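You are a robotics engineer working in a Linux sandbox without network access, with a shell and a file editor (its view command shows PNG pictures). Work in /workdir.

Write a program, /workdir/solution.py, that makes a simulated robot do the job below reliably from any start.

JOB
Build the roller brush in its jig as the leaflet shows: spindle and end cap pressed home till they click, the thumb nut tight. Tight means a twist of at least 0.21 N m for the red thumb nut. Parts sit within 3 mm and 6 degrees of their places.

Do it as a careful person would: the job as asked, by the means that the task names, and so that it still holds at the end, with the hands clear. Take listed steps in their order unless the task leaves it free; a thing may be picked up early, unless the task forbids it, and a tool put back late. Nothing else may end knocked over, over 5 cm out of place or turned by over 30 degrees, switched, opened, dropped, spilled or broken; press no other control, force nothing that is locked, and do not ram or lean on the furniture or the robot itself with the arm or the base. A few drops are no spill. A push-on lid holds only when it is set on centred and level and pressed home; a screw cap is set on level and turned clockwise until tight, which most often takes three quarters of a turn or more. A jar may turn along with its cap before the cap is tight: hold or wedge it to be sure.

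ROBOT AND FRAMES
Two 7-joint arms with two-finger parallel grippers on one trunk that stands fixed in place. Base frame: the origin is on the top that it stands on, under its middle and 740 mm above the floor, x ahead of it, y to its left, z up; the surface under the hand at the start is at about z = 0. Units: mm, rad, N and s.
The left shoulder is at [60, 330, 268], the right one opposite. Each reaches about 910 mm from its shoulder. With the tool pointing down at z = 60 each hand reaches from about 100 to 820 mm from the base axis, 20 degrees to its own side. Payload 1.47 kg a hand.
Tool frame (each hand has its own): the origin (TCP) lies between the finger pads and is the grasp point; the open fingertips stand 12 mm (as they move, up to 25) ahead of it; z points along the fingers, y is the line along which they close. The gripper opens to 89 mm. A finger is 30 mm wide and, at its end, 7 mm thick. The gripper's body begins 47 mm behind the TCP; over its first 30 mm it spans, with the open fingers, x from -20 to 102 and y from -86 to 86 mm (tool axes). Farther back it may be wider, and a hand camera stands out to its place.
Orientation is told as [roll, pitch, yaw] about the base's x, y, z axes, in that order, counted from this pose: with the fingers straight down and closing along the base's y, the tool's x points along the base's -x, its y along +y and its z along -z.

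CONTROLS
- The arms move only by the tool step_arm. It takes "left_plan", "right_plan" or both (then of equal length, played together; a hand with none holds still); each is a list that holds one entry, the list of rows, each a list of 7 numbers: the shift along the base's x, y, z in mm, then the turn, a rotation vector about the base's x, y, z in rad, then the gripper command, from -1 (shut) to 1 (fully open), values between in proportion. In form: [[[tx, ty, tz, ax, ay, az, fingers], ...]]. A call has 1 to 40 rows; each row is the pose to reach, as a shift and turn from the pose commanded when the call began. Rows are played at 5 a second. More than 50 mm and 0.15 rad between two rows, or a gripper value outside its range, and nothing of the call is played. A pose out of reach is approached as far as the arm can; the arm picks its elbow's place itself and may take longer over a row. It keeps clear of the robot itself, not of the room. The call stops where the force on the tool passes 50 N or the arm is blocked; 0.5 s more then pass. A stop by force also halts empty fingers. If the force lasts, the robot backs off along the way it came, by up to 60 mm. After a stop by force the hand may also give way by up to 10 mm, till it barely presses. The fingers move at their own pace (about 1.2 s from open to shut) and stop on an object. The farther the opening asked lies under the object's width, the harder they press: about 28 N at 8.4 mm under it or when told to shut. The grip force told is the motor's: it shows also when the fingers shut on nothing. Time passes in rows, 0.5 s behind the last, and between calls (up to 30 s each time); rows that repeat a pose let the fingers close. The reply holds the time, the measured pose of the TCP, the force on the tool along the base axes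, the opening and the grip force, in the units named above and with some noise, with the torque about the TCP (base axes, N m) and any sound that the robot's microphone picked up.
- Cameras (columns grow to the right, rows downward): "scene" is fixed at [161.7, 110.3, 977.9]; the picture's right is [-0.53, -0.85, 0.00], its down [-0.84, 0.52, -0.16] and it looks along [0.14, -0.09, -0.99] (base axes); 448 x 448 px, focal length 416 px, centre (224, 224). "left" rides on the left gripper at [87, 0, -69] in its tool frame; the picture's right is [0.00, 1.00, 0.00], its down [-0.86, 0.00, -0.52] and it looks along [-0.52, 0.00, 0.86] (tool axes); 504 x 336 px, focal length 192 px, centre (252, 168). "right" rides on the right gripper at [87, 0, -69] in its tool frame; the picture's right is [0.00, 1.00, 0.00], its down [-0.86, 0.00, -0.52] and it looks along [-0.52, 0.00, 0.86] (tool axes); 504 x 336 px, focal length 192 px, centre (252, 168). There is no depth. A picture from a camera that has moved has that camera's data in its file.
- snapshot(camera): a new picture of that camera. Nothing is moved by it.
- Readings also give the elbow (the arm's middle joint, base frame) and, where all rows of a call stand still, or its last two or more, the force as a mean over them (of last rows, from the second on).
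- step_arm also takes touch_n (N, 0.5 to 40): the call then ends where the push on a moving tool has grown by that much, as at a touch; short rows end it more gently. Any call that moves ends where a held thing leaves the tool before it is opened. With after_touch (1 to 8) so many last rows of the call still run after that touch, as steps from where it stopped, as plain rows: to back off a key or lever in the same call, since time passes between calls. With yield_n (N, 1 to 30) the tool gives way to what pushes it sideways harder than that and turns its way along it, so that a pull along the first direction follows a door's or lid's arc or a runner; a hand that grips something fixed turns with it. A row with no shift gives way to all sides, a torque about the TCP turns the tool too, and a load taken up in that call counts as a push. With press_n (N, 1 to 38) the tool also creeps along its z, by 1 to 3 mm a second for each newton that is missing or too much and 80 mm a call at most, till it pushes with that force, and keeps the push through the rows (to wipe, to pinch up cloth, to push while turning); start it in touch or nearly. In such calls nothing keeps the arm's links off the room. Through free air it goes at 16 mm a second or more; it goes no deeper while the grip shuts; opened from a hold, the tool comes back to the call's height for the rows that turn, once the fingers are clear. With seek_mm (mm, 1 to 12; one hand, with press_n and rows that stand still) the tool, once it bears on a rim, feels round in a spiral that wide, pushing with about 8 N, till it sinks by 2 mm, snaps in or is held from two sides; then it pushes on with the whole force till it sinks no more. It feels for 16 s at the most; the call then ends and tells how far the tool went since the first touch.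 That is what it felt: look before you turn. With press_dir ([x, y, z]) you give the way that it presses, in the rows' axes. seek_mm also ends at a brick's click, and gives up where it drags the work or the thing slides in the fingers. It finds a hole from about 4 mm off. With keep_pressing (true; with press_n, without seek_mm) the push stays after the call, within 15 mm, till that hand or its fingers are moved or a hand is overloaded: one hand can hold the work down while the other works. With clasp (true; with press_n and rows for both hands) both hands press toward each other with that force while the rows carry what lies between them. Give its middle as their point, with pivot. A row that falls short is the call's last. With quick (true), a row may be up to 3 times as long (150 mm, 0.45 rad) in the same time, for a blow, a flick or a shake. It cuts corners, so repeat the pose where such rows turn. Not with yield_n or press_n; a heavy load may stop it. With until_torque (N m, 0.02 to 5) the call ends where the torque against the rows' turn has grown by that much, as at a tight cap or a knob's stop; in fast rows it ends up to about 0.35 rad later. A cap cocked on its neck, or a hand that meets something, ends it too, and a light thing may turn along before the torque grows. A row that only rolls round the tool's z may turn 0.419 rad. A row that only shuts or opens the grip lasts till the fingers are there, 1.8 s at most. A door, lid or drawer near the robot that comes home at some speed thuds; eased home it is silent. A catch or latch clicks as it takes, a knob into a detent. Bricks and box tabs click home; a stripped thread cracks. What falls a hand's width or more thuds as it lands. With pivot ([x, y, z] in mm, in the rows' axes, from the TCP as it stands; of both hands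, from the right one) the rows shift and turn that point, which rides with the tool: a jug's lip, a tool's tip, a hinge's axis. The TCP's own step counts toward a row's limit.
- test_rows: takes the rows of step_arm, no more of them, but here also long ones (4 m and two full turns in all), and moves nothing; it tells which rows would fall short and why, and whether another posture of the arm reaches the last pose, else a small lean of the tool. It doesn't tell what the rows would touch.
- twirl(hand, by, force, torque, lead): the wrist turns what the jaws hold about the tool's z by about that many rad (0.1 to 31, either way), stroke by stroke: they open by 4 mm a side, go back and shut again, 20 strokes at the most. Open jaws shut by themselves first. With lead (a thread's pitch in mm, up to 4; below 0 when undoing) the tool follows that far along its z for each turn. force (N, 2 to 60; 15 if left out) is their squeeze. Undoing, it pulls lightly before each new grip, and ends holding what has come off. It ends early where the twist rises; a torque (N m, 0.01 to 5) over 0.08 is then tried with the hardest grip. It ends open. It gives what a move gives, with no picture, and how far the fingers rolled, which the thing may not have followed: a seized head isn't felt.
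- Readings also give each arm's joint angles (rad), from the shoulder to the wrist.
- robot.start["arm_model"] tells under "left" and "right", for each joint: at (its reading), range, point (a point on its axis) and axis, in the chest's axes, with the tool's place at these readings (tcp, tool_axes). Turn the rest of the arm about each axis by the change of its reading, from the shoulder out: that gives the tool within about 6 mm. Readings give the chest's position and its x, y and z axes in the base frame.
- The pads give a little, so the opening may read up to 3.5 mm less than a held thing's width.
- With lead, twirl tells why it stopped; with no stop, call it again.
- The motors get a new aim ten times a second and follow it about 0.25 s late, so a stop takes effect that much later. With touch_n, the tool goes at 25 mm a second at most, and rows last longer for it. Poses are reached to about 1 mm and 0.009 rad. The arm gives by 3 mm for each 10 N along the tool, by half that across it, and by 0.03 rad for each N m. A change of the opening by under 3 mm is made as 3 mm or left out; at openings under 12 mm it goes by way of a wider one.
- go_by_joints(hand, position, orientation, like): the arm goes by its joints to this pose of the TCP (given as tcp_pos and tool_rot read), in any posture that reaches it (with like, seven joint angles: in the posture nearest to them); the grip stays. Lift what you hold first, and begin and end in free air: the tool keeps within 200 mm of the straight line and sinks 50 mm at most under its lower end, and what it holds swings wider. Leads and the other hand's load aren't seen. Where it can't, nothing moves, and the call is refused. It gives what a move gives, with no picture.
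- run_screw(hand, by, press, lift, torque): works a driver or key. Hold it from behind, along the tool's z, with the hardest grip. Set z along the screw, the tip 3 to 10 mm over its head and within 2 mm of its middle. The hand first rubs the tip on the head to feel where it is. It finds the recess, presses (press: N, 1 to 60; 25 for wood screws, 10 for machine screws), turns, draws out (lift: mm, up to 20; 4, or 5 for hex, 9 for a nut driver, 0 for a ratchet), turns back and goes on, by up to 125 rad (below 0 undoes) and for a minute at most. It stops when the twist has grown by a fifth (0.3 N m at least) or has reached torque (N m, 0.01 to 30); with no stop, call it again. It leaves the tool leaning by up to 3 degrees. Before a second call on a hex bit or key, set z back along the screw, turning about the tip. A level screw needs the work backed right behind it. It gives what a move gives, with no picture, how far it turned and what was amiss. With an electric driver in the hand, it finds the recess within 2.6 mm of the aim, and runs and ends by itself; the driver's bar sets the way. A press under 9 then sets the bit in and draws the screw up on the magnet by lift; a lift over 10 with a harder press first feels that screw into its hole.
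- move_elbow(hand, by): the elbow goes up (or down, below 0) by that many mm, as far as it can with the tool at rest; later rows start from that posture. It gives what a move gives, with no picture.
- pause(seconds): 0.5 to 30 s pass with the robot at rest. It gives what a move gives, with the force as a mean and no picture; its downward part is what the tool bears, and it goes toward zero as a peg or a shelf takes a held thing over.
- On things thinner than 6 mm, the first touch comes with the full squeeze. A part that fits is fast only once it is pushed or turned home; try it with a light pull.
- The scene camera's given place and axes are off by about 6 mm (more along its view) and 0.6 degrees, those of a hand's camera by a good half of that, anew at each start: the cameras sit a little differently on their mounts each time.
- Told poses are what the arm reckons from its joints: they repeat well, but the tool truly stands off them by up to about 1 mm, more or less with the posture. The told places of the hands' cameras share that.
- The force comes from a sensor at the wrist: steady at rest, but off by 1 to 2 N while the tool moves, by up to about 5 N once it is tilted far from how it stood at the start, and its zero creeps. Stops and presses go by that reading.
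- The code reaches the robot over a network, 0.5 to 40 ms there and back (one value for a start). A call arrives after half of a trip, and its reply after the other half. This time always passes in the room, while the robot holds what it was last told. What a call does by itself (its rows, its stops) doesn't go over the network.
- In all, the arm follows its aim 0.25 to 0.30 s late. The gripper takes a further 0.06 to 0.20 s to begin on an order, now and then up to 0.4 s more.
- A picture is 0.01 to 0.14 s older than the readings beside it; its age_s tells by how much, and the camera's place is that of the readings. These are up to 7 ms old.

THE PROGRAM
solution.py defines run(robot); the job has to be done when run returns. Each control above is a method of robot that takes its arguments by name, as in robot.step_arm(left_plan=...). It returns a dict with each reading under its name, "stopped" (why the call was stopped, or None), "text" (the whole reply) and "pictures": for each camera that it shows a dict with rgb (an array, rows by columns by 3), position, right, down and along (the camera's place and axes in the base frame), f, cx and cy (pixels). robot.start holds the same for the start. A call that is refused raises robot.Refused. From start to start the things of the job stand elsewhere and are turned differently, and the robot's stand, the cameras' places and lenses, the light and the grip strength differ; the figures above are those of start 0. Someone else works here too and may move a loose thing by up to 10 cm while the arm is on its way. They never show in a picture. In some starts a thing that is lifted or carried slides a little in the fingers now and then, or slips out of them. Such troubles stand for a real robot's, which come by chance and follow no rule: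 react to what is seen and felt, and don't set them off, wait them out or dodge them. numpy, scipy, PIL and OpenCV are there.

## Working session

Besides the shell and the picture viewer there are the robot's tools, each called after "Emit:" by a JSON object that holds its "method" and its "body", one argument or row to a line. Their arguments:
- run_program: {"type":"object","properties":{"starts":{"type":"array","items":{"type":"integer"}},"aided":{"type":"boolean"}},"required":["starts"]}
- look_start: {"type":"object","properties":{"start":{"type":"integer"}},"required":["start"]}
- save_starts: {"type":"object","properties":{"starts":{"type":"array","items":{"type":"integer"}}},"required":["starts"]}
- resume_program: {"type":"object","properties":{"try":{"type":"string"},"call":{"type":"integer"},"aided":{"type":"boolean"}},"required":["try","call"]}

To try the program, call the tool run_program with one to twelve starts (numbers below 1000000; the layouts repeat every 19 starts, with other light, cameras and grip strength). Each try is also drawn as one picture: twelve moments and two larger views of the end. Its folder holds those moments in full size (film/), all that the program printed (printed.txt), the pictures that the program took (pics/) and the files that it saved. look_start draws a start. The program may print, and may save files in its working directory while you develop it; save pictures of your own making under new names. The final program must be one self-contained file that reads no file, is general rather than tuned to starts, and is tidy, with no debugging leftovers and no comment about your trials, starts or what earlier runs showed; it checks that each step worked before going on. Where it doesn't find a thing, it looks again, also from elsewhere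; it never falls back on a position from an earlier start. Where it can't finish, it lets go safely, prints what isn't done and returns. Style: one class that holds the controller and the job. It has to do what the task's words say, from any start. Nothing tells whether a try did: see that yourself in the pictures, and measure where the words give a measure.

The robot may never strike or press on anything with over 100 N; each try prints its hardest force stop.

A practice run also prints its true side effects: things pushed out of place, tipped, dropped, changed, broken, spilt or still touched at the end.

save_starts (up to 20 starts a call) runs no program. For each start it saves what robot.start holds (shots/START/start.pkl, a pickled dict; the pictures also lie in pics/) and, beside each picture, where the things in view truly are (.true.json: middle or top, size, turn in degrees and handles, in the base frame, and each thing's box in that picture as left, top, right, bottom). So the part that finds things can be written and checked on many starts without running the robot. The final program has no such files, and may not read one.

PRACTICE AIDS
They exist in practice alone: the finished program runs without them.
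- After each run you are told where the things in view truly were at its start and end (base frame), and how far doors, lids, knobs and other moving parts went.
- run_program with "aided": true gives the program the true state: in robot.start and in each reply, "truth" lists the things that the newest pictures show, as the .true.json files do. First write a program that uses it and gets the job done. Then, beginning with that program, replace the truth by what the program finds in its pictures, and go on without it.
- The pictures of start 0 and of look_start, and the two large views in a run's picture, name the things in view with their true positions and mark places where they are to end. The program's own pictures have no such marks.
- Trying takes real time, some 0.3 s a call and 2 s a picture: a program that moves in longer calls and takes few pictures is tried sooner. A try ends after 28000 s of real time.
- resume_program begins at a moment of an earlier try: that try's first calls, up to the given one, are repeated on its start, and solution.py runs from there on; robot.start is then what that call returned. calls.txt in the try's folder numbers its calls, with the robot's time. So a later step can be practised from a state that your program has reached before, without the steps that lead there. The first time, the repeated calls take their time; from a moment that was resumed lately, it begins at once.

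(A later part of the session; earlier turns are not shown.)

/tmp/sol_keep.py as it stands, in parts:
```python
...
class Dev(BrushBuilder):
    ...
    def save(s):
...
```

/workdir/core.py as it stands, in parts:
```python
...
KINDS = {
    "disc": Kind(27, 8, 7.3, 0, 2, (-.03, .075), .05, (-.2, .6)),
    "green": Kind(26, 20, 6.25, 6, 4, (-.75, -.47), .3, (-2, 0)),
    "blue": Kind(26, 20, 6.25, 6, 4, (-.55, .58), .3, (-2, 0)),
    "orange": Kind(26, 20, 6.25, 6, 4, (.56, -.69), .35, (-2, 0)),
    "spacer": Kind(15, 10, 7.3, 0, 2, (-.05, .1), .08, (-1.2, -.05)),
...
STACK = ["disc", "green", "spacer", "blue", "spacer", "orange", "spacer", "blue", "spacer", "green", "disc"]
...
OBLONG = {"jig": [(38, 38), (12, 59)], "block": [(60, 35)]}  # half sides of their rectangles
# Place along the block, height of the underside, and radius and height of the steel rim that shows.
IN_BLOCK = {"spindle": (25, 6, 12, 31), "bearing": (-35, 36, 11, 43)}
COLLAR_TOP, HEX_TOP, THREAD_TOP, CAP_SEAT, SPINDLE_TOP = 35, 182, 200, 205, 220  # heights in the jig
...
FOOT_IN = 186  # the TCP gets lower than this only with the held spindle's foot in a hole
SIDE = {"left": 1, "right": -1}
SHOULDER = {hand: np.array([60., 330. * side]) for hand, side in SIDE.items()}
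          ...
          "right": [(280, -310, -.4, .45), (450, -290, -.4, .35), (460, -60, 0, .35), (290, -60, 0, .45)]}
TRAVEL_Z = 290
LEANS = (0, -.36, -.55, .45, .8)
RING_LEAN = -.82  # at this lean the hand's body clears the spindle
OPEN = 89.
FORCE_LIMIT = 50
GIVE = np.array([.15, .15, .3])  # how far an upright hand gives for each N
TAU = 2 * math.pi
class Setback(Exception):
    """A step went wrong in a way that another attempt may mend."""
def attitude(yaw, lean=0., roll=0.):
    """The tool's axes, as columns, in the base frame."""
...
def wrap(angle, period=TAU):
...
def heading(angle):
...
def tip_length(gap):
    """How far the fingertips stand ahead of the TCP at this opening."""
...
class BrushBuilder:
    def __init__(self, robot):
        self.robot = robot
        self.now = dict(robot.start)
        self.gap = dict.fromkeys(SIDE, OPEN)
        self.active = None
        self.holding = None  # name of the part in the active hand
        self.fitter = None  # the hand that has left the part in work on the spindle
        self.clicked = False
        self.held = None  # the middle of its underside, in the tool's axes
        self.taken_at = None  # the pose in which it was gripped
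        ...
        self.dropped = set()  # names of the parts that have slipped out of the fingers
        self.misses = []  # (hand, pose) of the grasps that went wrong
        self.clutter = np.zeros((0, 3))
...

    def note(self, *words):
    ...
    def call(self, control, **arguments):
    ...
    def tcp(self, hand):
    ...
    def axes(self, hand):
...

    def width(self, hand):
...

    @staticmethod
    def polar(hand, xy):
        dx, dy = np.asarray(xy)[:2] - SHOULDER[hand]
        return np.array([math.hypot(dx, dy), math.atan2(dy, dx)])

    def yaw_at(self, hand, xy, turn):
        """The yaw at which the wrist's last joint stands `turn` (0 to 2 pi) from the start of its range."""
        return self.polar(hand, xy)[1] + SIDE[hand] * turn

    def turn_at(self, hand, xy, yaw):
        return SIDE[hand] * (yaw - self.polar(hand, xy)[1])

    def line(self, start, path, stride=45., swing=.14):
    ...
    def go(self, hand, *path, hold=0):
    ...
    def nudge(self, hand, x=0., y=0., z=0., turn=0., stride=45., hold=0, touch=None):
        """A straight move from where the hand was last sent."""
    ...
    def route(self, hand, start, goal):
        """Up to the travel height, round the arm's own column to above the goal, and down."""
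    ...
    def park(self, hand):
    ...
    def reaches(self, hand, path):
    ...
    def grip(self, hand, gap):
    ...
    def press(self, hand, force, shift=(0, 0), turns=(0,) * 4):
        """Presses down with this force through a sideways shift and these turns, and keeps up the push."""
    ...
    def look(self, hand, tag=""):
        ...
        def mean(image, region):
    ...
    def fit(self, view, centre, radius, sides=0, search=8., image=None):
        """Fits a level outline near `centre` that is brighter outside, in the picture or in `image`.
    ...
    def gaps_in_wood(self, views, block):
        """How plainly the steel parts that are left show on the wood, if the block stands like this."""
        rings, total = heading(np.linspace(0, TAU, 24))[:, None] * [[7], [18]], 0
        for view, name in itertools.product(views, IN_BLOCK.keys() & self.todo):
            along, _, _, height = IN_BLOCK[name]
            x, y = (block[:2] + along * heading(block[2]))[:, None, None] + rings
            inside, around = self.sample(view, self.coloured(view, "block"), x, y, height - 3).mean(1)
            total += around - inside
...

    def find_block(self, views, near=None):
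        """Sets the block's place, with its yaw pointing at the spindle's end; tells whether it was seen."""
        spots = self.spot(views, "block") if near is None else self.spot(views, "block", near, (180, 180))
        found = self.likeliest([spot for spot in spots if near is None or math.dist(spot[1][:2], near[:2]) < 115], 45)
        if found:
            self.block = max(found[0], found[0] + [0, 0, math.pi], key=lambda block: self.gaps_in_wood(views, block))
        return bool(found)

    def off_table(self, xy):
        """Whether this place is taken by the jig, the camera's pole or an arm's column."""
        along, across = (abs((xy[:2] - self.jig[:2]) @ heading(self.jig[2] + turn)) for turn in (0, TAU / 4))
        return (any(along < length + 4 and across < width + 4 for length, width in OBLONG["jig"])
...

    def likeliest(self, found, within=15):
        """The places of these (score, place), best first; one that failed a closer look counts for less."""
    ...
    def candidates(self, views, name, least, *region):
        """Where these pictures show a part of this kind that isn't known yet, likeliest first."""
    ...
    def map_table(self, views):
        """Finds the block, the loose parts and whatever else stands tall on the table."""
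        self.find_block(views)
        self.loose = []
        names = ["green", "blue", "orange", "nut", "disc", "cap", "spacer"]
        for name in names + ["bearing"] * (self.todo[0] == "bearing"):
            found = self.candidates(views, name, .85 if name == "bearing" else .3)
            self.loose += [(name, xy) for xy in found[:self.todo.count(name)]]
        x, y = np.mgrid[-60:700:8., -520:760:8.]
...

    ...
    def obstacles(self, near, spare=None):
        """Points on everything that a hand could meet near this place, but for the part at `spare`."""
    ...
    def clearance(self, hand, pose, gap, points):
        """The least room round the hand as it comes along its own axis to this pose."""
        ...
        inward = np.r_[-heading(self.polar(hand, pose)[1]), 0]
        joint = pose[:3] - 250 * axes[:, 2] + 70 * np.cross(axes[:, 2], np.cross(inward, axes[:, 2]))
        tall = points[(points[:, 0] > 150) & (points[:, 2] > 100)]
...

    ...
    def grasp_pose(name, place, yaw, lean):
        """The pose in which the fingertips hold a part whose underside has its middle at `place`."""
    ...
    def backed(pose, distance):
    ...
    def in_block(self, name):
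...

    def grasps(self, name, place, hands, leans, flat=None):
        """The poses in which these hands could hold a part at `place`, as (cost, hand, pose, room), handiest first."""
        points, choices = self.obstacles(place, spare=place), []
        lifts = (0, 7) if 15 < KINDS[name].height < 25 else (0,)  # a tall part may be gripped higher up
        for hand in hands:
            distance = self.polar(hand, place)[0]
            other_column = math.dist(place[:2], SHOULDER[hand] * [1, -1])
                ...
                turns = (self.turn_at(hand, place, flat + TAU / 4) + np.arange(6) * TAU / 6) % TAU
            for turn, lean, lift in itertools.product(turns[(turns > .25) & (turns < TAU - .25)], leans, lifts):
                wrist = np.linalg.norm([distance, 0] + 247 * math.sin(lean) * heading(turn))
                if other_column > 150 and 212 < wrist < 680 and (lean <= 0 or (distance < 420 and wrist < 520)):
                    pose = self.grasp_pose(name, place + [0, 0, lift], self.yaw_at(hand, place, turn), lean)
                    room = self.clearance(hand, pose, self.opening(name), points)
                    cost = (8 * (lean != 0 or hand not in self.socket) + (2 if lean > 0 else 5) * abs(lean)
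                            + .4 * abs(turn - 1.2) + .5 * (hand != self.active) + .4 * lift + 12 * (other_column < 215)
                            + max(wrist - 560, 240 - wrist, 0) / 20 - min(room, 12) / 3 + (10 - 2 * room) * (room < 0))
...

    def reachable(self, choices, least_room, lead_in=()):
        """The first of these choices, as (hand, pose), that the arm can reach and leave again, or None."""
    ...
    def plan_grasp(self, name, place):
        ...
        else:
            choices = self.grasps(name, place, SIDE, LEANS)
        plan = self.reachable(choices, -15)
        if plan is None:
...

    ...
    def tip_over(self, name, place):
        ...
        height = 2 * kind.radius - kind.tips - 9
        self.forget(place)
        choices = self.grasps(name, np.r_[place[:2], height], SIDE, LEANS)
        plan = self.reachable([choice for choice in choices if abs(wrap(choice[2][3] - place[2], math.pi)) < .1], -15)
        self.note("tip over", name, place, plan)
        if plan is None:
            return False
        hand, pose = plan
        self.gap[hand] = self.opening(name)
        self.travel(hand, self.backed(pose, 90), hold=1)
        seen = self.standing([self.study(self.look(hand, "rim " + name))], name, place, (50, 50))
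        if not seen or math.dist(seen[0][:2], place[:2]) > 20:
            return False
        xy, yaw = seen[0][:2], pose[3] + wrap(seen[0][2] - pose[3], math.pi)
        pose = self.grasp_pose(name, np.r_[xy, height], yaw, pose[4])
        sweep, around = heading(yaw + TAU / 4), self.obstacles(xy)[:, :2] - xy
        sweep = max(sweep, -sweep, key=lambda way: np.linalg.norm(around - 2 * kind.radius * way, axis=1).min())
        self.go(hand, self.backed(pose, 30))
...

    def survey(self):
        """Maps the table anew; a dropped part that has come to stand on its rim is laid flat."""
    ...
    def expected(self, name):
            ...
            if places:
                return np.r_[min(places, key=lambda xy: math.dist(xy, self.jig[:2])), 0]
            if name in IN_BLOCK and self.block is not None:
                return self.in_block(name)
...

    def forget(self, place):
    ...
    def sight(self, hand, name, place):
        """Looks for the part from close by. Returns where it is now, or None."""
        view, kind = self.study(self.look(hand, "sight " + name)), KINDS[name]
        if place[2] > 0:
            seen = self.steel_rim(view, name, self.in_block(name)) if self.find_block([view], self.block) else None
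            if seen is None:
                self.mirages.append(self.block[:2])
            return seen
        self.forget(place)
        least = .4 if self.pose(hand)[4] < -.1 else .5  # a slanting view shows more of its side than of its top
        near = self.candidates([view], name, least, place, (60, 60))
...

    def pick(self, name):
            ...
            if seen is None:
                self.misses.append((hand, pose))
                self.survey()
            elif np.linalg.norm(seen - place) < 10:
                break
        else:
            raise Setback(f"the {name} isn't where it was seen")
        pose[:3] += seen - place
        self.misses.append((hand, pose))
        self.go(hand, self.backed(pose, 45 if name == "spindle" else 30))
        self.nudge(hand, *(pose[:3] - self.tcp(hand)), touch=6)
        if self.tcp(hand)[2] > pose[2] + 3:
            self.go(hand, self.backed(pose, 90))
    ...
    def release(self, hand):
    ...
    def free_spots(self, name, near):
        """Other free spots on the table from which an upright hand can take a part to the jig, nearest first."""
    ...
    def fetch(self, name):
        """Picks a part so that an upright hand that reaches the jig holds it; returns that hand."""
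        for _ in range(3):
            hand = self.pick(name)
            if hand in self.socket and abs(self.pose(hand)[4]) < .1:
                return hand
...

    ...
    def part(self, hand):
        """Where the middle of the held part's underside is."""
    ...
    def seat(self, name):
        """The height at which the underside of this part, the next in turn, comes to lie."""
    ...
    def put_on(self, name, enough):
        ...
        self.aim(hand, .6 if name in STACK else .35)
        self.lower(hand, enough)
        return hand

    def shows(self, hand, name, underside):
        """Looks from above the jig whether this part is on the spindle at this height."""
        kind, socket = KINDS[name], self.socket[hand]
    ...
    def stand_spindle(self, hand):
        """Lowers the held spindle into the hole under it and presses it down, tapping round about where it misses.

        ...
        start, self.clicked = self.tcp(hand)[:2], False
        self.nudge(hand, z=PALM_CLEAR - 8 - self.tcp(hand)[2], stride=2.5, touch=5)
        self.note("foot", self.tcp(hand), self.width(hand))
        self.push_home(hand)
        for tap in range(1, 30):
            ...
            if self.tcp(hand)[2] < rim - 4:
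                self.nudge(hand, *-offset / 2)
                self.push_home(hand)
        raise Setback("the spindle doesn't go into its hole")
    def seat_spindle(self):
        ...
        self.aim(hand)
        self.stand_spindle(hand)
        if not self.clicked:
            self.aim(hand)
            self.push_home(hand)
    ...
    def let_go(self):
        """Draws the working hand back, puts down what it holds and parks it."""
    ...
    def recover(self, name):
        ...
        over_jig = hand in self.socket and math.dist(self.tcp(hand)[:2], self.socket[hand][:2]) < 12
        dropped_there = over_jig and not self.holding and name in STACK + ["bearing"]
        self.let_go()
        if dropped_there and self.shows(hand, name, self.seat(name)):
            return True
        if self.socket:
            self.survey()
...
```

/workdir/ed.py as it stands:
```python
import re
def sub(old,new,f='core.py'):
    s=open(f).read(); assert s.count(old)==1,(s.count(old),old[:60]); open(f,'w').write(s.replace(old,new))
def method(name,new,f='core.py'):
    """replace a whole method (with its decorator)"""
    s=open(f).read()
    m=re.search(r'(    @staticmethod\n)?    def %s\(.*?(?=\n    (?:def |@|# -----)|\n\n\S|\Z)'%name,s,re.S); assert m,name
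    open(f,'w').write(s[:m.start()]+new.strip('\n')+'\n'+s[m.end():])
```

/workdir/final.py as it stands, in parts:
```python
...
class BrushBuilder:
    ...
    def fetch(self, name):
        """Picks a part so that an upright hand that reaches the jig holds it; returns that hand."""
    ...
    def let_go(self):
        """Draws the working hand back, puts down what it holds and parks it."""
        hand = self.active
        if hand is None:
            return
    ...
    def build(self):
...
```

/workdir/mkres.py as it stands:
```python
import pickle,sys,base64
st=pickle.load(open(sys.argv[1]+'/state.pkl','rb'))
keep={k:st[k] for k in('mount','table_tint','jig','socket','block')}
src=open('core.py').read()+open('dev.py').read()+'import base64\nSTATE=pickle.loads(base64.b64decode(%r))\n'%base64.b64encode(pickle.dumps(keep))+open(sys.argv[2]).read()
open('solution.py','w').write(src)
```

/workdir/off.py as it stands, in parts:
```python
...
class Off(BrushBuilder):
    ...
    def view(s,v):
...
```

View /workdir/v/a.png

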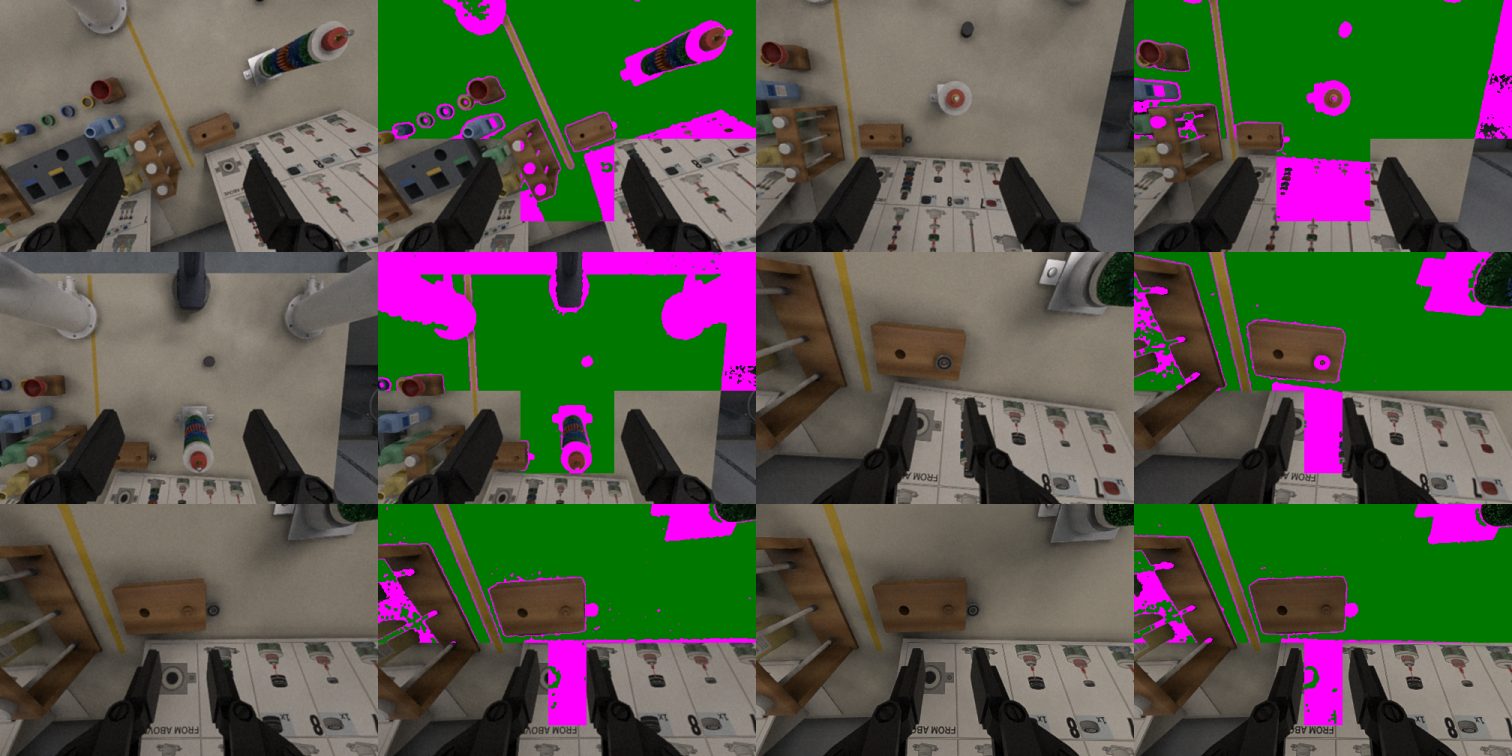

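```bash
cd /workdir && echo nut; cat runs/0[345]*/log.txt 2>/dev/null | grep "lowered nut" | sed 's/.*\] \([0-9.]*\) .*/\1/' | sort -n | tr '\n' ' ' | cut -c1-900; echo; grep -h "lowered nut" runs/058*/log.txt; grep -h -B4 "lowered cap" runs/058*/log.txt | cut -c1-220; echo rooms; cat runs/0[345]*/log.txt | grep " plan " | sed 's/.*room \([-0-9.]*\) .*/\1/' | sort -n | awk '{a[int($1/2+100)*2-200]++} END{for(k=-16;k<14;k+=2) printf "%d:%d ",k,a[k]; print NR}'; grep -n "def lower" -A32 core.py; grep -n "def travel" -A10 core.py; grep -n "def push_home" -A24 core.py
```

```text
nut
188 188 188 188 188 188 188 188 188 188 188 188 188 188 188 188 188 188 188 188 188 188 188 188 188 188 188 188 188 188 188 

 504.0 lowered nut [360.4  10.  217.8] 188 [-0.3  0.4  0.2]
 543.5 lowered nut [359.7 309.7 198.4] 188 [ 0.3  0.8 -0.1]
 750.5 gripped cap 31.9 [-0.38  0.34 28.2 ] [185.7   52.5   28.2   -0.27   0.  ]
 753.7 inspect cap 0.75 31.9
 754.7 aim [-0.03 -0.2 ]
 756.3 stopped stopped in row 1 (right hand): the force on the tool changed by as much as was asked; the commanded  [359.1  10.7 234.7] [-1.5, 1.6, 2.0] [-0.26, -0.2, -0.01]
 756.3 lowered cap [359.5  10.6 206.5] 202 [-1.5  1.6  2. ]
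--
 796.0 aim [ 0.34 -0.09]
 796.8 aim [-0.38  0.12]
 797.5 aim [-0.06  0.01]
 799.2 stopped stopped in row 1 (left hand): the force on the tool changed by as much as was asked; the commanded p [359.4 309.3 235. ] [0.4, 0.1, 0.4] [-0.03, 0.08, 0.01]
 799.2 lowered cap [359.4 309.2 206.3] 202 [0.4 0.1 0.4]
rooms
-16:0 -14:0 -12:2 -10:0 -8:1 -6:1 -4:0 -2:10 0:11 2:11 4:15 6:24 8:80 10:82 12:116 843
905:    def lower(self, hand, enough):
906-        """Lowers the held part on the spindle as far as the hand can follow, or at least to `enough`.
907-
908-        Where it misses the tip, it feels for it. Where it sticks on the hexagon, the hand gives way
909-        sideways; a round hole is wrung to and fro, a six-sided one is turned till its flats fit.
910-        """
911-        name, stacked = self.holding, self.holding in STACK
912-        goal = max(self.seat(name) + (1 if stacked else -3), PALM_CLEAR - self.held[2])
913-        enough = max(enough, goal + 4)
914-        rim = SPINDLE_TOP - 5 if stacked else enough
915-        wring = np.array([1, 2, 3, 4, 3, 2, 1, 0]) * (0 if KINDS[name].sides else .14)
916-        for twist in (0, .05, -.1, .17, -.24, .34, -.44, .6, -.76, 0):
917-            self.nudge(hand, z=goal - self.part(hand)[2], touch=9 if stacked else 5)
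918-            self.note("lowered", self.holding, self.part(hand).round(1), round(goal, 1), self.force(hand))
919-            if self.part(hand)[2] > rim:
920-                self.step(hand, np.zeros((3, 6)), press_n=8, seek_mm=4)
921-                self.note("seek", self.part(hand), self.now["stopped"], self.clicked)
922-            elif self.part(hand)[2] > enough:
923-                self.press(hand, 7, turns=wring)
924-                self.nudge(hand, *GIVE * self.force(hand))
925-            if self.part(hand)[2] < enough:
926-                return
927-            if self.part(hand)[2] > HEX_TOP - 1:
928-                self.nudge(hand, z=4)
929-                self.nudge(hand, turn=twist)
930-            if self.part(hand)[2] > rim:
931-                self.aim(hand, .6)
932-        raise Setback(f"the {name} sticks")
933-
934-    def put_on(self, name, enough):
935-        """Fetches a part and threads it on the spindle, as far as the hand can follow; returns the hand."""
936-        hand, self.clicked = self.fetch(name), False
937-        if name == "bearing":
213:    def travel(self, hand, goal, hold=0):
214-        if self.active not in (None, hand):
215-            self.park(self.active)
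216-        self.active = hand
217-        self.go(hand, *self.route(hand, self.pose(hand), goal), hold=hold)
218-        if goal[2] > SPINDLE_TOP and self.now[hand + "_elbow"][2] < 400:
219-            self.call("move_elbow", hand=hand, by=300)
220-            self.note("elbow raised", hand, self.now[hand + "_elbow"], self.pose(hand).round(2))
221-
222-    def park(self, hand):
223-        self.travel(hand, PARK[hand])
253:    def push_home(self, hand):
254-        """Pushes harder and harder till a click is heard, then eases off.
255-
256-        Under the load the arm gives sideways, which would jam the part, so it is steered back all along.
257-        """
258-        start = self.tcp(hand)
259-
260-        def relief():
261-            return (start - self.tcp(hand)) * [1, 1, 0] + GIVE * self.force(hand)
262-
263-        for force in (8, 14, 20, 25, 30, 35, 38, 38):
264-            if not self.clicked:
265-                self.press(hand, force, relief()[:2])
266-        if not self.clicked:
267-            self.nudge(hand, z=-12, stride=.8, touch=FORCE_LIMIT)
268-        for _ in range(5):
269-            if np.linalg.norm(self.force(hand)) > 5:
270-                self.nudge(hand, *relief())
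271-        self.note("unloaded", self.tcp(hand), self.force(hand), self.clicked)
272-
273-    # ---------------------------------------------------------------- seeing
274-
275-    def look(self, hand, tag=""):
276-        picture = self.call("snapshot", camera=hand)["pictures"][hand]
277-        colour = np.log(cv2.GaussianBlur(picture["rgb"].astype(np.float32), (0, 0), 1.) + 6)
```

```bash
cd /workdir && for m in find_block map_table obstacles in_block grasps reachable plan_grasp expected steel_rim sight pick plan_aside set_aside fetch stand_spindle put_back recover; do python3 - "$m" <<'E'
import re,sys
s=open('core.py').read()
m=re.search(r'    def %s\(.*?(?=\n    (?:def |@|# -----)|\n\n\S|\Z)'%sys.argv[1],s,re.S)
t=m.group(0)
if 'note' in t or 'tag' in t or 'look(hand,' in t: print('\n'.join(l for l in t.split('\n') if 'def ' in l or 'note' in l or 'look(' in l))
E
done; cat mk.py
```

```text
    def map_table(self, views):
        self.note("map", self.block, [(n, xy.round().tolist()) for n, xy in self.loose])
    def reachable(self, choices, least_room, lead_in=()):
                self.note("plan", hand, pose.round(2), "turn %.1f room %.1f cost %.1f" % (self.turn_at(hand, pose, pose[3]), room, _))
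    def sight(self, hand, name, place):
        view, kind = self.study(self.look(hand, "sight " + name)), KINDS[name]
    def pick(self, name):
            closer = self.steel_rim(self.study(self.look(hand, "collar")), name, seen)
        self.note("gripped", name, self.width(hand), held.round(2), self.pose(hand).round(2))
    def plan_aside(self, hand, away):
                self.note("aside", spot)
    def stand_spindle(self, hand):
        self.note("foot", self.tcp(hand), self.width(hand))
            self.note("tap", offset.round(1), self.tcp(hand))
"""core.py -> final.py (no notes, no tags)"""
import re,ast
s=open('/workdir/core.py').read()
s=s.replace('''    def note(self, *words):
        pass

''','')
s=re.sub(r'(?m)^ +(?:.* and )?self\.note\(.*\n','',s)
s=s.replace('def look(self, hand, tag=""):','def look(self, hand):')
s=re.sub(r'self\.look\(hand, "[a-z ]+"(?: \+ [a-z.]+)?\)','self.look(hand)',s)
s=s.rstrip('\n')+'''


def run(robot):
    BrushBuilder(robot).build()
'''
assert 'note' not in s and 'look(hand,' not in s
ast.parse(s)
open('/workdir/final.py','w').write(s)
print(len(s.split('\n')),'lines; longest',max(map(len,s.split('\n'))))
```

```bash
cd /workdir && for n in nut cap; do echo $n; cat runs/0[345]*/log.txt | grep "lowered $n" | sed 's/^[^[]*\[[^]]* \([0-9.]*\) *\].*/\1/' | sort -n | tr '\n' ' '; echo; done; cat runs/0[345]*/log.txt | grep -A1 "lowered nut" | grep seek | cut -c1-120; cat runs/0[345]*/log.txt | grep " plan " | grep "room -" | cut -c1-120; sed -n '/def plan_aside/,/def fetch/p' core.py
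```

```text
nut
   197.9 198.1 198.1 198.1 198.2 198.2 198.2 198.3 198.3 198.3 198.3 198.3 198.4 198.4 198.4 198.4 198.4 198.4 198.4 198.4 198.7 198.7 198.7 217.8 218.1 218.1 218.4 218.5 
cap
 205.9 206.2 206.2 206.2 206.3 206.3 206.3 206.4 206.5 206.5 209.9 210.1 210.5 210.6 210.6 210.7 210.7 210.8 210.9 211.1 211.2 211.2 211.3 211.5 211.5 211.6 211.6 211.7 211.7 
 593.0 plan right [362.5  140.    27.92   0.35   0.  ] turn 0.6 room -1.6 cost 13.8
 641.1 plan right [362.5  140.    27.92   0.35   0.  ] turn 0.6 room -0.4 cost 21.1
 695.1 plan left [362.5  140.    27.92   3.4    0.  ] turn 4.0 room -1.6 cost 25.2
 774.4 plan left [362.5  140.    27.92   3.4    0.  ] turn 4.0 room -1.6 cost 25.2
 816.3 plan left [362.5  140.    27.92   0.44   0.  ] turn 1.0 room -0.5 cost 21.7
 853.9 plan right [360.   140.    27.92   0.35   0.  ] turn 0.6 room -0.3 cost 31.0
 908.2 plan left [360.   142.5   27.92   3.23   0.  ] turn 3.8 room -1.5 cost 29.9
 947.5 plan left [362.5  140.    27.92   0.44   0.  ] turn 1.0 room -1.1 cost 33.2
  99.2 plan right [ 456.34 -260.62  178.1    -0.87    0.  ] turn 1.0 room -5.9 cost 24.3
 306.3 plan right [480.  -85.  178.1   0.    0. ] turn 0.5 room -7.0 cost 26.6
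 314.8 plan right [ 467.45 -103.49  178.1    -1.4     0.  ] turn 1.9 room -10.9 cost 35.7
 106.8 plan right [ 352.   -165.    178.1    -1.05    0.  ] turn 1.6 room -10.9 cost 36.1
 250.4 plan left [10.   95.   26.4  -1.48  0.  ] turn 0.3 room -1.2 cost 13.3
 105.2 plan right [ 467.45 -103.49  178.1    -0.35    0.  ] turn 0.9 room -0.1 cost 10.9
    def plan_aside(self, hand, away):
        """The nearest free spot to which the held part can be taken by way of `away`, and the pose there."""
        lean = min(LEANS, key=lambda lean: abs(lean - away[4]))
        for spot in self.free_spots(self.holding, self.tcp(hand)):
            choices = self.grasps(self.holding, spot, [hand], (lean,))
            plan = self.reachable([choice for choice in choices if abs(choice[2][3] - away[3]) < 2.6], 6, [away])
            if plan:
                self.note("aside", spot)
                return spot, np.r_[spot - attitude(*plan[1][3:]) @ self.held, plan[1][3:]]
        raise Setback(f"there is no room to put the {self.holding} down")

    def set_aside(self, hand):
        """Puts the held part down where it can be taken upright; a spot that proves to be taken is left."""
        for _ in range(3):
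            away = self.backed(self.pose(hand), 90 * (self.tcp(hand)[2] < 100))
            spot, pose = self.plan_aside(hand, away)
            self.go(hand, away, *self.route(hand, away, self.backed(pose, 90)), self.backed(pose, 35))
            self.nudge(hand, *(pose[:3] - self.tcp(hand) - [0, 0, 2]), touch=4)
            if self.tcp(hand)[2] < pose[2] + 6:
                break
            self.clutter = np.vstack([self.clutter, spot + [0, 0, 20]])
        self.loose.append((self.holding, spot[:2]))
        self.release(hand)
        self.go(hand, self.backed(self.pose(hand), 90))

    def clear_round_jig(self):
        """Moves away the parts that the growing brush would shut in."""
        for name, xy in list(self.loose):
            if math.dist(xy, self.jig[:2]) < 75:
                self.set_aside(self.pick(name))

    def fetch(self, name):
```

```bash
cd /workdir && cp core.py old/core_056.py && cat > n1.py <<'E'
from ed import *
sub('''# Place along the block, height of the underside, and radius and height of the steel rim that shows.
IN_BLOCK = {"spindle": (25, 6, 12, 31), "bearing": (-35, 36, 11, 43)}''',
'''# Place along the block, height of the underside, and radius and height over that of the steel rim that shows.
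IN_BLOCK = {"spindle": (25, 6, 12, 25), "bearing": (-35, 36, 11, 7)}''')
sub('''OPEN = 89.
''','''TILT_LEANS = (-.55, 1.02)  # a right angle apart; at both, the camera and the hand's body clear the table
OPEN = 89.
''')
sub('''        self.misses = []''','''        self.strayed = False  # whether the bearing is to be sought on the table
        self.misses = []''')
method('travel','''
    def elbow_aside(self, hand):
        """How far the elbow has swung out of the upright plane through the shoulder and the wrist."""
        across = heading(self.polar(hand, self.tcp(hand) - WRIST * self.axes(hand)[:, 2])[1] + TAU / 4)
        return abs((self.now[hand + "_elbow"][:2] - SHOULDER[hand]) @ across)

    def travel(self, hand, goal, hold=0):
        """Takes a hand over its goal and feels its way down, with the elbow up so that the forearm stays clear."""
        if self.active not in (None, hand):
            self.park(self.active)
        self.active, drop = hand, max(TRAVEL_Z - goal[2], 0)
        self.go(hand, *self.route(hand, self.pose(hand), np.add(goal, [0, 0, drop, 0, 0])), hold=hold)
        if self.elbow_aside(hand) > 130:
            self.note("elbow aside", hand, round(self.elbow_aside(hand)), self.pose(hand).round(2))
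            self.call("move_elbow", hand=hand, by=300)
            self.note("elbow raised", round(self.elbow_aside(hand)), self.now[hand + "_elbow"], self.pose(hand).round(2))
        if drop:
            self.nudge(hand, *(goal[:3] - self.tcp(hand)), hold=hold, touch=8)
            self.note("down", round(self.elbow_aside(hand)), (self.pose(hand) - goal).round(2))
            if self.tcp(hand)[2] > goal[2] + 4:
                raise Setback(f"the {hand} hand met something on its way down")
''')
sub('''TRAVEL_Z = 290
''','''WRIST = 247  # from the TCP back to the wrist's middle
TRAVEL_Z = 290
''')
sub('247 * math.sin(lean)','WRIST * math.sin(lean)')
sub('joint = pose[:3] - 250 * axes','joint = pose[:3] - WRIST * axes')
method('push_home','''
    def push_home(self, hand, deep_enough=0.):
        """Pushes harder and harder till a click is heard or the TCP is deep enough, then eases off.

        Under the load the arm gives sideways, which would jam the part, so it is steered back all along.
        """
        start = self.tcp(hand)

        def relief():
            return (start - self.tcp(hand)) * [1, 1, 0] + GIVE * self.force(hand)

        def home():
            return self.clicked or self.tcp(hand)[2] < deep_enough

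        for force in (8, 14, 20, 25, 30, 35, 38, 38):
            if not home():
                self.press(hand, force, relief()[:2])
        if not home():
            self.nudge(hand, z=-12, stride=.8, touch=FORCE_LIMIT)
        for _ in range(5):
            if np.linalg.norm(self.force(hand)) > 5:
                self.nudge(hand, *relief(), touch=FORCE_LIMIT)
        self.note("unloaded", self.tcp(hand), self.force(hand), self.clicked)
''')
sub('def stand_spindle(self, hand):','def stand_spindle(self, hand, deep_enough=0.):')
sub('''stride=2.5, touch=5)
        self.note("foot", self.tcp(hand), self.width(hand))
        self.push_home(hand)''','''stride=2.5, touch=5)
        self.note("foot", self.tcp(hand), self.width(hand))
        self.push_home(hand, deep_enough)''')
sub('''                self.nudge(hand, *-offset / 2)
                self.push_home(hand)''','''                self.nudge(hand, *-offset / 2)
                self.push_home(hand, deep_enough)''')
sub('''hold=1)
        self.stand_spindle(hand)
        self.release(hand)''','''hold=1)
        self.stand_spindle(hand, FOOT_IN)
        self.release(hand)''')
sub('''            along, _, _, height = IN_BLOCK[name]
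''','''            along, underside, _, height = IN_BLOCK[name]
''')
sub('x, y, height - 3).mean(1)','x, y, underside + height - 3).mean(1)')
method('find_block','''
    def find_block(self, views, near=None):
        """Sets the block's place, with its yaw pointing at the spindle's end; tells whether it was seen."""
        spots = self.spot(views, "block") if near is None else self.spot(views, "block", near, (180, 180))
        found = self.likeliest([spot for spot in spots if near is None or math.dist(spot[1][:2], near[:2]) < 115], 45)
        if found and "spindle" in self.todo:
            self.block = max(found[0], found[0] + [0, 0, math.pi], key=lambda block: self.gaps_in_wood(views, block))
        elif found:
            self.block = np.r_[found[0][:2], near[2] + wrap(found[0][2] - near[2], math.pi)]
        return bool(found)
''')
sub('''for view, name in itertools.product(views, IN_BLOCK.keys() & self.todo):''','''for view, name in itertools.product(views, IN_BLOCK):''')
sub('"""How plainly the steel parts that are left show on the wood','"""How plainly the steel parts show on the wood')
method('off_table','''
    @staticmethod
    def covers(name, place, xy, margin=0):
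        """Whether the jig or the block, standing at this place, covers the point."""
        along, across = (abs((xy[:2] - place[:2]) @ heading(place[2] + turn)) for turn in (0, TAU / 4))
        return any(along < length + margin and across < width + margin for length, width in OBLONG[name])

    def off_table(self, xy):
        """Whether this place is taken by the jig, the camera's pole or an arm's column."""
        return (self.covers("jig", self.jig, xy, 4) or math.hypot(*xy[:2]) < 55
                or any(math.dist(xy[:2], column) < 66 for column in SHOULDER.values()))
''')
sub('''        self.find_block(views)
        self.loose = []''','''        self.find_block(views, None if "spindle" in self.todo else self.block)
        self.loose = []''')
sub('''        for name in names + ["bearing"] * (self.todo[0] == "bearing"):
            found = self.candidates(views, name, .85 if name == "bearing" else .3)
            self.loose += [(name, xy) for xy in found[:self.todo.count(name)]]''',
'''        for name in names + ["bearing"] * self.strayed:
            found = self.candidates(views, name, .55 if name == "bearing" else .3)
            self.loose += [(name, xy) for xy in found[:self.todo.count(name)]]''')
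# off-centre grasps
sub('def grasps(self, name, place, hands, leans, flat=None):','def grasps(self, name, place, hands, leans, flat=None, slides=()):')
sub('''        """The poses in which these hands could hold a part at `place`, as (cost, hand, pose, room), handiest first."""
''','''        """The poses in which these hands could hold a part at `place`, as (cost, hand, pose, room), handiest first.

        With `slides`, an upright hand may also hold it that far off the middle of its fingers.
        """
''')
sub('''        for hand in hands:
            distance''','''        stances = [(lean, 0) for lean in leans] + [(0, slide) for slide in slides]
        for hand in hands:
            distance''')
sub('''            for turn, lean, lift in itertools.product(turns[(turns > .25) & (turns < TAU - .25)], leans, lifts):''',
'''            turns = turns[(turns > .25) & (turns < TAU - .25)]
            for turn, (lean, slide), lift in itertools.product(turns, stances, lifts):''')
sub('''                    pose = self.grasp_pose(name, place + [0, 0, lift], self.yaw_at(hand, place, turn), lean)
''','''                    yaw = self.yaw_at(hand, place, turn)
                    pose = self.grasp_pose(name, place + np.r_[slide * heading(yaw), lift], yaw, lean)
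''')
sub('''cost = (8 * (lean != 0 or hand not in self.socket) + (2 if lean > 0 else 5) * abs(lean)
''','''cost = (8 * bool(lean or slide or hand not in self.socket) + (2 if lean > 0 else 5) * abs(lean)
                            + .3 * abs(slide)
''')
sub('choices = self.grasps(name, place, SIDE, LEANS)\n        plan = self.reachable(choices, -15)','choices = self.grasps(name, place, SIDE, LEANS, slides=(-8, 8))\n        plan = self.reachable(choices, -15)')
sub('''        """Picks a part so that an upright hand that reaches the jig holds it; returns that hand."""''','''        """Picks a part so that an upright hand that reaches the jig holds it in the middle; returns that hand."""''')
sub('if hand in self.socket and abs(self.pose(hand)[4]) < .1:','if hand in self.socket and abs(self.pose(hand)[4]) < .1 and abs(self.held[0]) < 4:')
# the bearing
sub('''                return np.r_[min(places, key=lambda xy: math.dist(xy, self.jig[:2])), 0]
''','''                xy = min(places, key=lambda xy: math.dist(xy, self.jig[:2]))
                return np.r_[xy, KINDS["block"].height * (name == "bearing" and self.covers("block", self.block, xy))]
''')
method('steel_rim','''
    def steel_rim(self, view, name, place, search=11, least=.2):
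        """The place of the spindle or the bearing, by its steel rim on the wood."""
        radius, height = IN_BLOCK[name][2:]
        redness = 100 * np.exp(view["tint"][..., 0] - view["tint"][..., 1])
        centre, _, score = self.fit(view, place + [0, 0, height], radius, search=search, image=redness)
        self.note("rim", name, centre.round(1), round(score, 2))
        return np.r_[centre[:2], place[2]] if score > least else None

    def sight_on_block(self, view, name):
        """Where the part is on the block, or None; a dropped bearing may lie beside its peg."""
        if not self.find_block([view], self.block):
            return None
        if name == "bearing" and name in self.dropped:
            seen = self.steel_rim(view, name, np.r_[self.block[:2], KINDS["block"].height], 50, .45)
            beside = seen is not None and math.dist(seen[:2], self.in_block(name)[:2]) > 13
            if beside and self.covers("block", self.block, seen):
                self.loose.append((name, seen[:2]))
                return seen
        return self.steel_rim(view, name, self.in_block(name))
''')
sub('''        if place[2] > 0:
            seen = self.steel_rim(view, name, self.in_block(name)) if self.find_block([view], self.block) else None
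            if seen is None:
                self.mirages.append(self.block[:2])
            return seen
        self.forget(place)
''','''        self.forget(place)
        if place[2] > 0:
            seen = self.sight_on_block(view, name)
            if seen is None and name == "spindle":
                self.mirages.append(self.block[:2])
            return seen
''')
sub('''            self.travel(hand, self.backed(pose, 90), hold=1)
            seen = self.sight(hand, name, place)
            if seen is None:
                self.misses.append((hand, pose))
                self.survey()
            elif np.linalg.norm(seen - place) < 10:
                break
''','''            self.misses.append((hand, pose))
            self.travel(hand, self.backed(pose, 90), hold=1)
            seen = self.sight(hand, name, place)
            if seen is None:
                self.strayed = name == "bearing" and bool(place[2])
                self.survey()
            elif np.linalg.norm(seen - place) < 10:
                break
            else:
                self.misses.pop()
''')
sub('''        pose[:3] += seen - place
        self.misses.append((hand, pose))
''','''        pose[:3] += seen - place
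''')
sub('''            self.go(hand, away, *self.route(hand, away, self.backed(pose, 90)), self.backed(pose, 35))
            self.nudge(hand, *(pose[:3] - self.tcp(hand) - [0, 0, 2]), touch=4)
            if self.tcp(hand)[2] < pose[2] + 6:
                break
            self.clutter = np.vstack([self.clutter, spot + [0, 0, 20]])
        self.loose.append((self.holding, spot[:2]))
        self.release(hand)
        self.go(hand, self.backed(self.pose(hand), 90))
''','''            self.go(hand, away)
            if self.set_down(hand, spot, pose):
                break
        self.loose.append((self.holding, spot[:2]))
        self.release(hand)
        self.go(hand, self.backed(self.pose(hand), 90))

    def plan_turn_over(self, hand):
        """A free spot over which the hand can lean far both ways, and its upright pose there."""
        name = self.holding
        for spot in self.free_spots(name, self.tcp(hand)):
            points, tried = self.obstacles(spot), 0
            for *_, leaning, _ in self.grasps(name, spot, [hand], TILT_LEANS[1:]):
                poses = [self.grasp_pose(name, spot, leaning[3], lean) for lean in (0, *TILT_LEANS, 0)]
                if tried < 3 and min(self.clearance(hand, pose, OPEN, points) for pose in poses) > 25:
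                    tried += 1
                    if self.reaches(hand, [*self.route(hand, self.pose(hand), poses[0]), *poses[1:]]):
                        self.note("turn over at", spot, leaning.round(2), self.turn_at(hand, spot, leaning[3]))
                        return spot, poses[0]
        raise Setback(f"there is no room to turn the {name} over")

    def tilt(self, hand, name, spot, yaw, before, after):
        """Tilts the part at this spot by a right angle; its middle is `before` over the table, and then `after`."""
        radius, (first, second) = KINDS[name].radius, TILT_LEANS
        # The part is held so that the fingers' lower corner just clears the table at either lean.
        ups = [attitude(yaw, lean)[2] for lean in TILT_LEANS]
        middle = sum(up * (up @ [corner, 0, tip_length(2 * radius)] + height)
                     for up, corner, height in zip(ups, (15, -15), (before - 1.5, after + 1.5)))

        def pose(lean, height):
            return np.r_[spot + [0, 0, height] - attitude(yaw, lean) @ middle, yaw, lean]

        self.go(hand, pose(first, before + 25))
        self.nudge(hand, *(pose(first, before)[:3] - self.tcp(hand)), touch=6)
        self.grip(hand, 2 * radius - 12)
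        self.note("tilt grip", self.width(hand), (self.pose(hand) - pose(first, before)).round(2), middle.round(1))
        self.holding, self.held = name, middle
        self.go(hand, pose(first, before + 25), pose(second, after + 25))
        self.nudge(hand, *(pose(second, after + 2.5)[:3] - self.tcp(hand)), touch=4)
        self.note("tilted", self.width(hand), (self.pose(hand) - pose(second, after + 2.5)).round(2), self.force(hand))
        self.release(hand)
        self.nudge(hand, z=25)

    def turn_over(self, hand):
        """Puts the held part down, stands it on its rim and lays it on its other face."""
        name, kind = self.holding, KINDS[self.holding]
        spot, pose = self.plan_turn_over(hand)
        if not self.set_down(hand, spot, pose):
            raise Setback(f"the spot for turning the {name} over is taken")
        self.release(hand)
        self.nudge(hand, z=25)
        self.dropped.add(name)
        self.tilt(hand, name, spot, pose[3], kind.height / 2, kind.radius)
        self.tilt(hand, name, spot, pose[3], kind.radius, kind.height / 2)
        self.go(hand, self.backed(pose, 90))
''')
sub('''    def set_aside(self, hand):''','''    def set_down(self, hand, spot, pose):
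        """Lowers the held part to this spot; tells whether it met the table there, and nothing else."""
        self.travel(hand, self.backed(pose, 35))
        self.nudge(hand, *(pose[:3] - self.tcp(hand) - [0, 0, 2]), touch=4)
        if self.tcp(hand)[2] > pose[2] + 6:
            self.clutter = np.vstack([self.clutter, spot + [0, 0, 20]])
            return False
        return True

    def set_aside(self, hand):''')
sub('''    def lower(self, hand, enough):''','''    def upside_down(self, hand):
        """Whether the lowered part is the wrong way up: a nut then slides past the thread, a cap stays on the tip."""
        height = self.part(hand)[2]
        return {"nut": height < THREAD_TOP - 6, "cap": height > SPINDLE_TOP - 4}.get(self.holding, False)

    def lower(self, hand, enough):''')
sub('''round(goal, 1), self.force(hand))
            if self.part(hand)[2] > rim:''','''round(goal, 1), self.force(hand))
            if self.upside_down(hand):
                return
            if self.part(hand)[2] > rim:''')
sub('''        self.lower(hand, enough)
        return hand''','''        self.lower(hand, enough)
        if self.upside_down(hand):
            self.turn_over(hand)
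            raise Setback(f"the {name} lay upside down")
        return hand''')
sub('''        dropped_there = over_jig and not self.holding and name in STACK + ["bearing"]
        self.let_go()
        if dropped_there and self.shows(hand, name, self.seat(name)):
            return True
''','''        dropped_there = over_jig and not self.holding and name != "spindle"
        self.let_go()
        if dropped_there and self.shows(hand, name, self.seat(name)):
            self.fitter = hand
            return name not in ("nut", "cap")
''')
E
python3 n1.py && python3 mk.py && python3 lint.py; sed -n '/def grasps/,/def reachable/p' core.py; sed -n '/def pick/,/def release/p' core.py
```

```text
1279 lines; longest 120
[]
    def grasps(self, name, place, hands, leans, flat=None, slides=()):
        """The poses in which these hands could hold a part at `place`, as (cost, hand, pose, room), handiest first.

        With `slides`, an upright hand may also hold it that far off the middle of its fingers.
        """
        points, choices = self.obstacles(place, spare=place), []
        lifts = (0, 7) if 15 < KINDS[name].height < 25 else (0,)  # a tall part may be gripped higher up
        stances = [(lean, 0) for lean in leans] + [(0, slide) for slide in slides]
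        for hand in hands:
            distance = self.polar(hand, place)[0]
            other_column = math.dist(place[:2], SHOULDER[hand] * [1, -1])
            turns = np.arange(.3, TAU - .25, TAU / 36)
            if flat is not None:
                turns = (self.turn_at(hand, place, flat + TAU / 4) + np.arange(6) * TAU / 6) % TAU
            turns = turns[(turns > .25) & (turns < TAU - .25)]
            for turn, (lean, slide), lift in itertools.product(turns, stances, lifts):
                wrist = np.linalg.norm([distance, 0] + WRIST * math.sin(lean) * heading(turn))
                if other_column > 150 and 212 < wrist < 680 and (lean <= 0 or (distance < 420 and wrist < 520)):
                    yaw = self.yaw_at(hand, place, turn)
                    pose = self.grasp_pose(name, place + np.r_[slide * heading(yaw), lift], yaw, lean)
                    room = self.clearance(hand, pose, self.opening(name), points)
                    cost = (8 * bool(lean or slide or hand not in self.socket) + (2 if lean > 0 else 5) * abs(lean)
                            + .3 * abs(slide)
                            + .4 * abs(turn - 1.2) + .5 * (hand != self.active) + .4 * lift + 12 * (other_column < 215)
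                            + max(wrist - 560, 240 - wrist, 0) / 20 - min(room, 12) / 3 + (10 - 2 * room) * (room < 0))
                    choices.append((cost + self.like_a_miss(hand, pose), hand, pose, room))
        return sorted(choices, key=lambda choice: choice[0])

    def reachable(self, choices, least_room, lead_in=()):
    def pick(self, name):
        """Grips a part of this kind; returns the hand."""
        kind = KINDS[name]
        for _ in range(6):
            place = self.expected(name)
            hand, pose = self.plan_grasp(name, place)
            self.gap[hand] = self.opening(name)
            self.misses.append((hand, pose))
            self.travel(hand, self.backed(pose, 90), hold=1)
            seen = self.sight(hand, name, place)
            if seen is None:
                self.strayed = name == "bearing" and bool(place[2])
                self.survey()
            elif np.linalg.norm(seen - place) < 10:
                break
            else:
                self.misses.pop()
        else:
            raise Setback(f"the {name} isn't where it was seen")
        pose[:3] += seen - place
        self.go(hand, self.backed(pose, 45 if name == "spindle" else 30))
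        self.nudge(hand, *(pose[:3] - self.tcp(hand)), touch=6)
        if self.tcp(hand)[2] > pose[2] + 3:
            self.go(hand, self.backed(pose, 90))
            raise Setback(f"the {hand} hand didn't get down to the {name}")
        if name == "spindle":
            closer = self.steel_rim(self.study(self.look(hand, "collar")), name, seen)
            seen = seen if closer is None else closer
        self.grip(hand, 2 * kind.radius - 12)
        held = (seen - self.tcp(hand)) @ self.axes(hand)
        self.note("gripped", name, self.width(hand), held.round(2), self.pose(hand).round(2))
        if not -3 < self.width(hand) - 2 * kind.radius < 1.2:
            self.grip(hand, self.opening(name))
            self.go(hand, self.backed(pose, 90))
            self.mirages.append(seen[:2])
            raise Setback(f"the fingers didn't close on the {name}")
        self.misses.pop()
        self.forget(seen)
        self.holding, self.held, self.taken_at = name, held * [1, 0, 1], self.pose(hand)
        return hand

    def release(self, hand):
```

```bash
cd /workdir && cat > n2.py <<'E'
from ed import *
sub('''        if name == "bearing" and name in self.dropped:
            seen = self.steel_rim(view, name, np.r_[self.block[:2], KINDS["block"].height], 50, .45)
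            beside = seen is not None and math.dist(seen[:2], self.in_block(name)[:2]) > 13
            if beside and self.covers("block", self.block, seen):
                self.loose.append((name, seen[:2]))
                return seen
        return self.steel_rim(view, name, self.in_block(name))
''','''        seen = self.steel_rim(view, name, self.in_block(name))
        if name == "bearing" and (seen is None or name in self.dropped):
            lying = self.steel_rim(view, name, np.r_[self.block[:2], KINDS["block"].height], 50, .45)
            beside = lying is not None and math.dist(lying[:2], self.in_block(name)[:2]) > 13
            if beside and self.covers("block", self.block, lying):
                self.loose.append((name, lying[:2]))
                return lying
        return seen
''')
sub('''        hand = self.active
        over_jig =''','''        hand, slides_on = self.active, name in STACK + ["bearing"]
        over_jig =''')
sub('''not self.holding and name != "spindle"
''','''not self.holding and (slides_on or name in self.dropped - {"spindle"})
''')
sub('return name not in ("nut", "cap")','return slides_on')
sub('''        self.travel(hand, self.backed(pose, 35))
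''','''        pose = np.r_[spot - attitude(*pose[3:]) @ self.held, pose[3:]]
        self.travel(hand, self.backed(pose, 90))
        self.go(hand, self.backed(pose, 35))
''')
sub('return spot, np.r_[spot - attitude(*plan[1][3:]) @ self.held, plan[1][3:]]','return spot, plan[1]')
sub('''(2 if lean > 0 else 5) * abs(lean)
                            + .3 * abs(slide)
                            + .4 * abs(turn - 1.2) + .5 * (hand != self.active) + .4 * lift + 12 * (other_column < 215)
''','''(2 if lean > 0 else 5) * abs(lean)
                            + .3 * abs(slide) + .4 * lift + .4 * abs(turn - 1.2) + .5 * (hand != self.active)
                            + 12 * (other_column < 215)
''')
E
python3 n2.py && python3 mk.py && python3 lint.py; for s in 202 204; do grep "shows disc" runs/058_start$s/log.txt; done; awk '$2>480 && $2<500' runs/058_start202/calls.txt | tr '\n' ';'; echo;  awk '$2>505 && $2<530' runs/058_start204/calls.txt | tr '\n' ';'
cat > q4.py <<'E'
class P(Dev):
    def tell(s,tag,*names):
        s.look(s.active); t=s.now['truth']; t=t['things'] if isinstance(t,dict) else t
        print(round(s.now['time_s']),tag,[(x['name'],x['centre'],x.get('tilt')) for x in t if any(n in x['name'] for n in names)])
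    def tilt(s,hand,name,*a):
        super().tilt(hand,name,*a); s.tell('tilt',name)
def run(robot):
    b=P(robot); b.__dict__.update(STATE); b.todo=['nut','bearing','cap']; b.stack_top=191
    b.active=min(SIDE,key=lambda h:math.dist(b.tcp(h)[:2],b.jig[:2]))
    try:
        b.survey()
        for name in ('nut','cap'):
            h=b.fetch(name); b.turn_over(h); b.tell('over',name); b.survey()
        h=b.fetch('bearing'); b.nudge(h,z=15,stride=5)
        p=b.taken_at.copy(); p[:2]+=ALONG*heading(b.block[2])+ACROSS*heading(b.block[2]+TAU/4); p[2]-=10
        b.go(h,p+[0,0,35,0,0]); b.nudge(h,z=-37,touch=4); b.release(h); b.nudge(h,z=90); b.tell('moved','bearing'); b.dropped.add('bearing')
        b.build()
    finally: b.save()
ALONG,ACROSS=14,17
E
python3 mkres.py runs/058_start202 q4.py
```

```text
1282 lines; longest 120
[]
 145.7 shows disc 35 1.0
 466.0 shows disc 183 1.0
 124.5 shows disc 35 1.0
 507.9 shows disc 183 1.0
311 480.6 s step_arm;312 482.9 s step_arm;313 484.1 s step_arm;314 485.1 s step_arm;315 488.6 s step_arm;316 488.6 s test_rows;317 494.2 s step_arm;318 494.2 s snapshot;319 495.2 s step_arm;320 497.0 s step_arm;321 498.4 s step_arm;
317 505.4 s step_arm;318 506.5 s step_arm;319 507.9 s step_arm;320 507.9 s snapshot;321 508.1 s test_rows;322 513.2 s step_arm;323 513.3 s snapshot;324 514.3 s step_arm;325 516.0 s step_arm;326 517.4 s step_arm;327 517.6 s test_rows;328 521.1 s step_arm;329 523.5 s step_arm;330 524.7 s step_arm;331 525.6 s step_arm;332 525.9 s test_rows;333 529.1 s step_arm;334 529.1 s snapshot;
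```

```bash
cd /workdir && awk '$2>464 && $2<468' runs/058_start202/calls.txt | tr '\n' ';'
```

```text
300 464.6 s step_arm;301 466.0 s step_arm;302 466.0 s snapshot;
```

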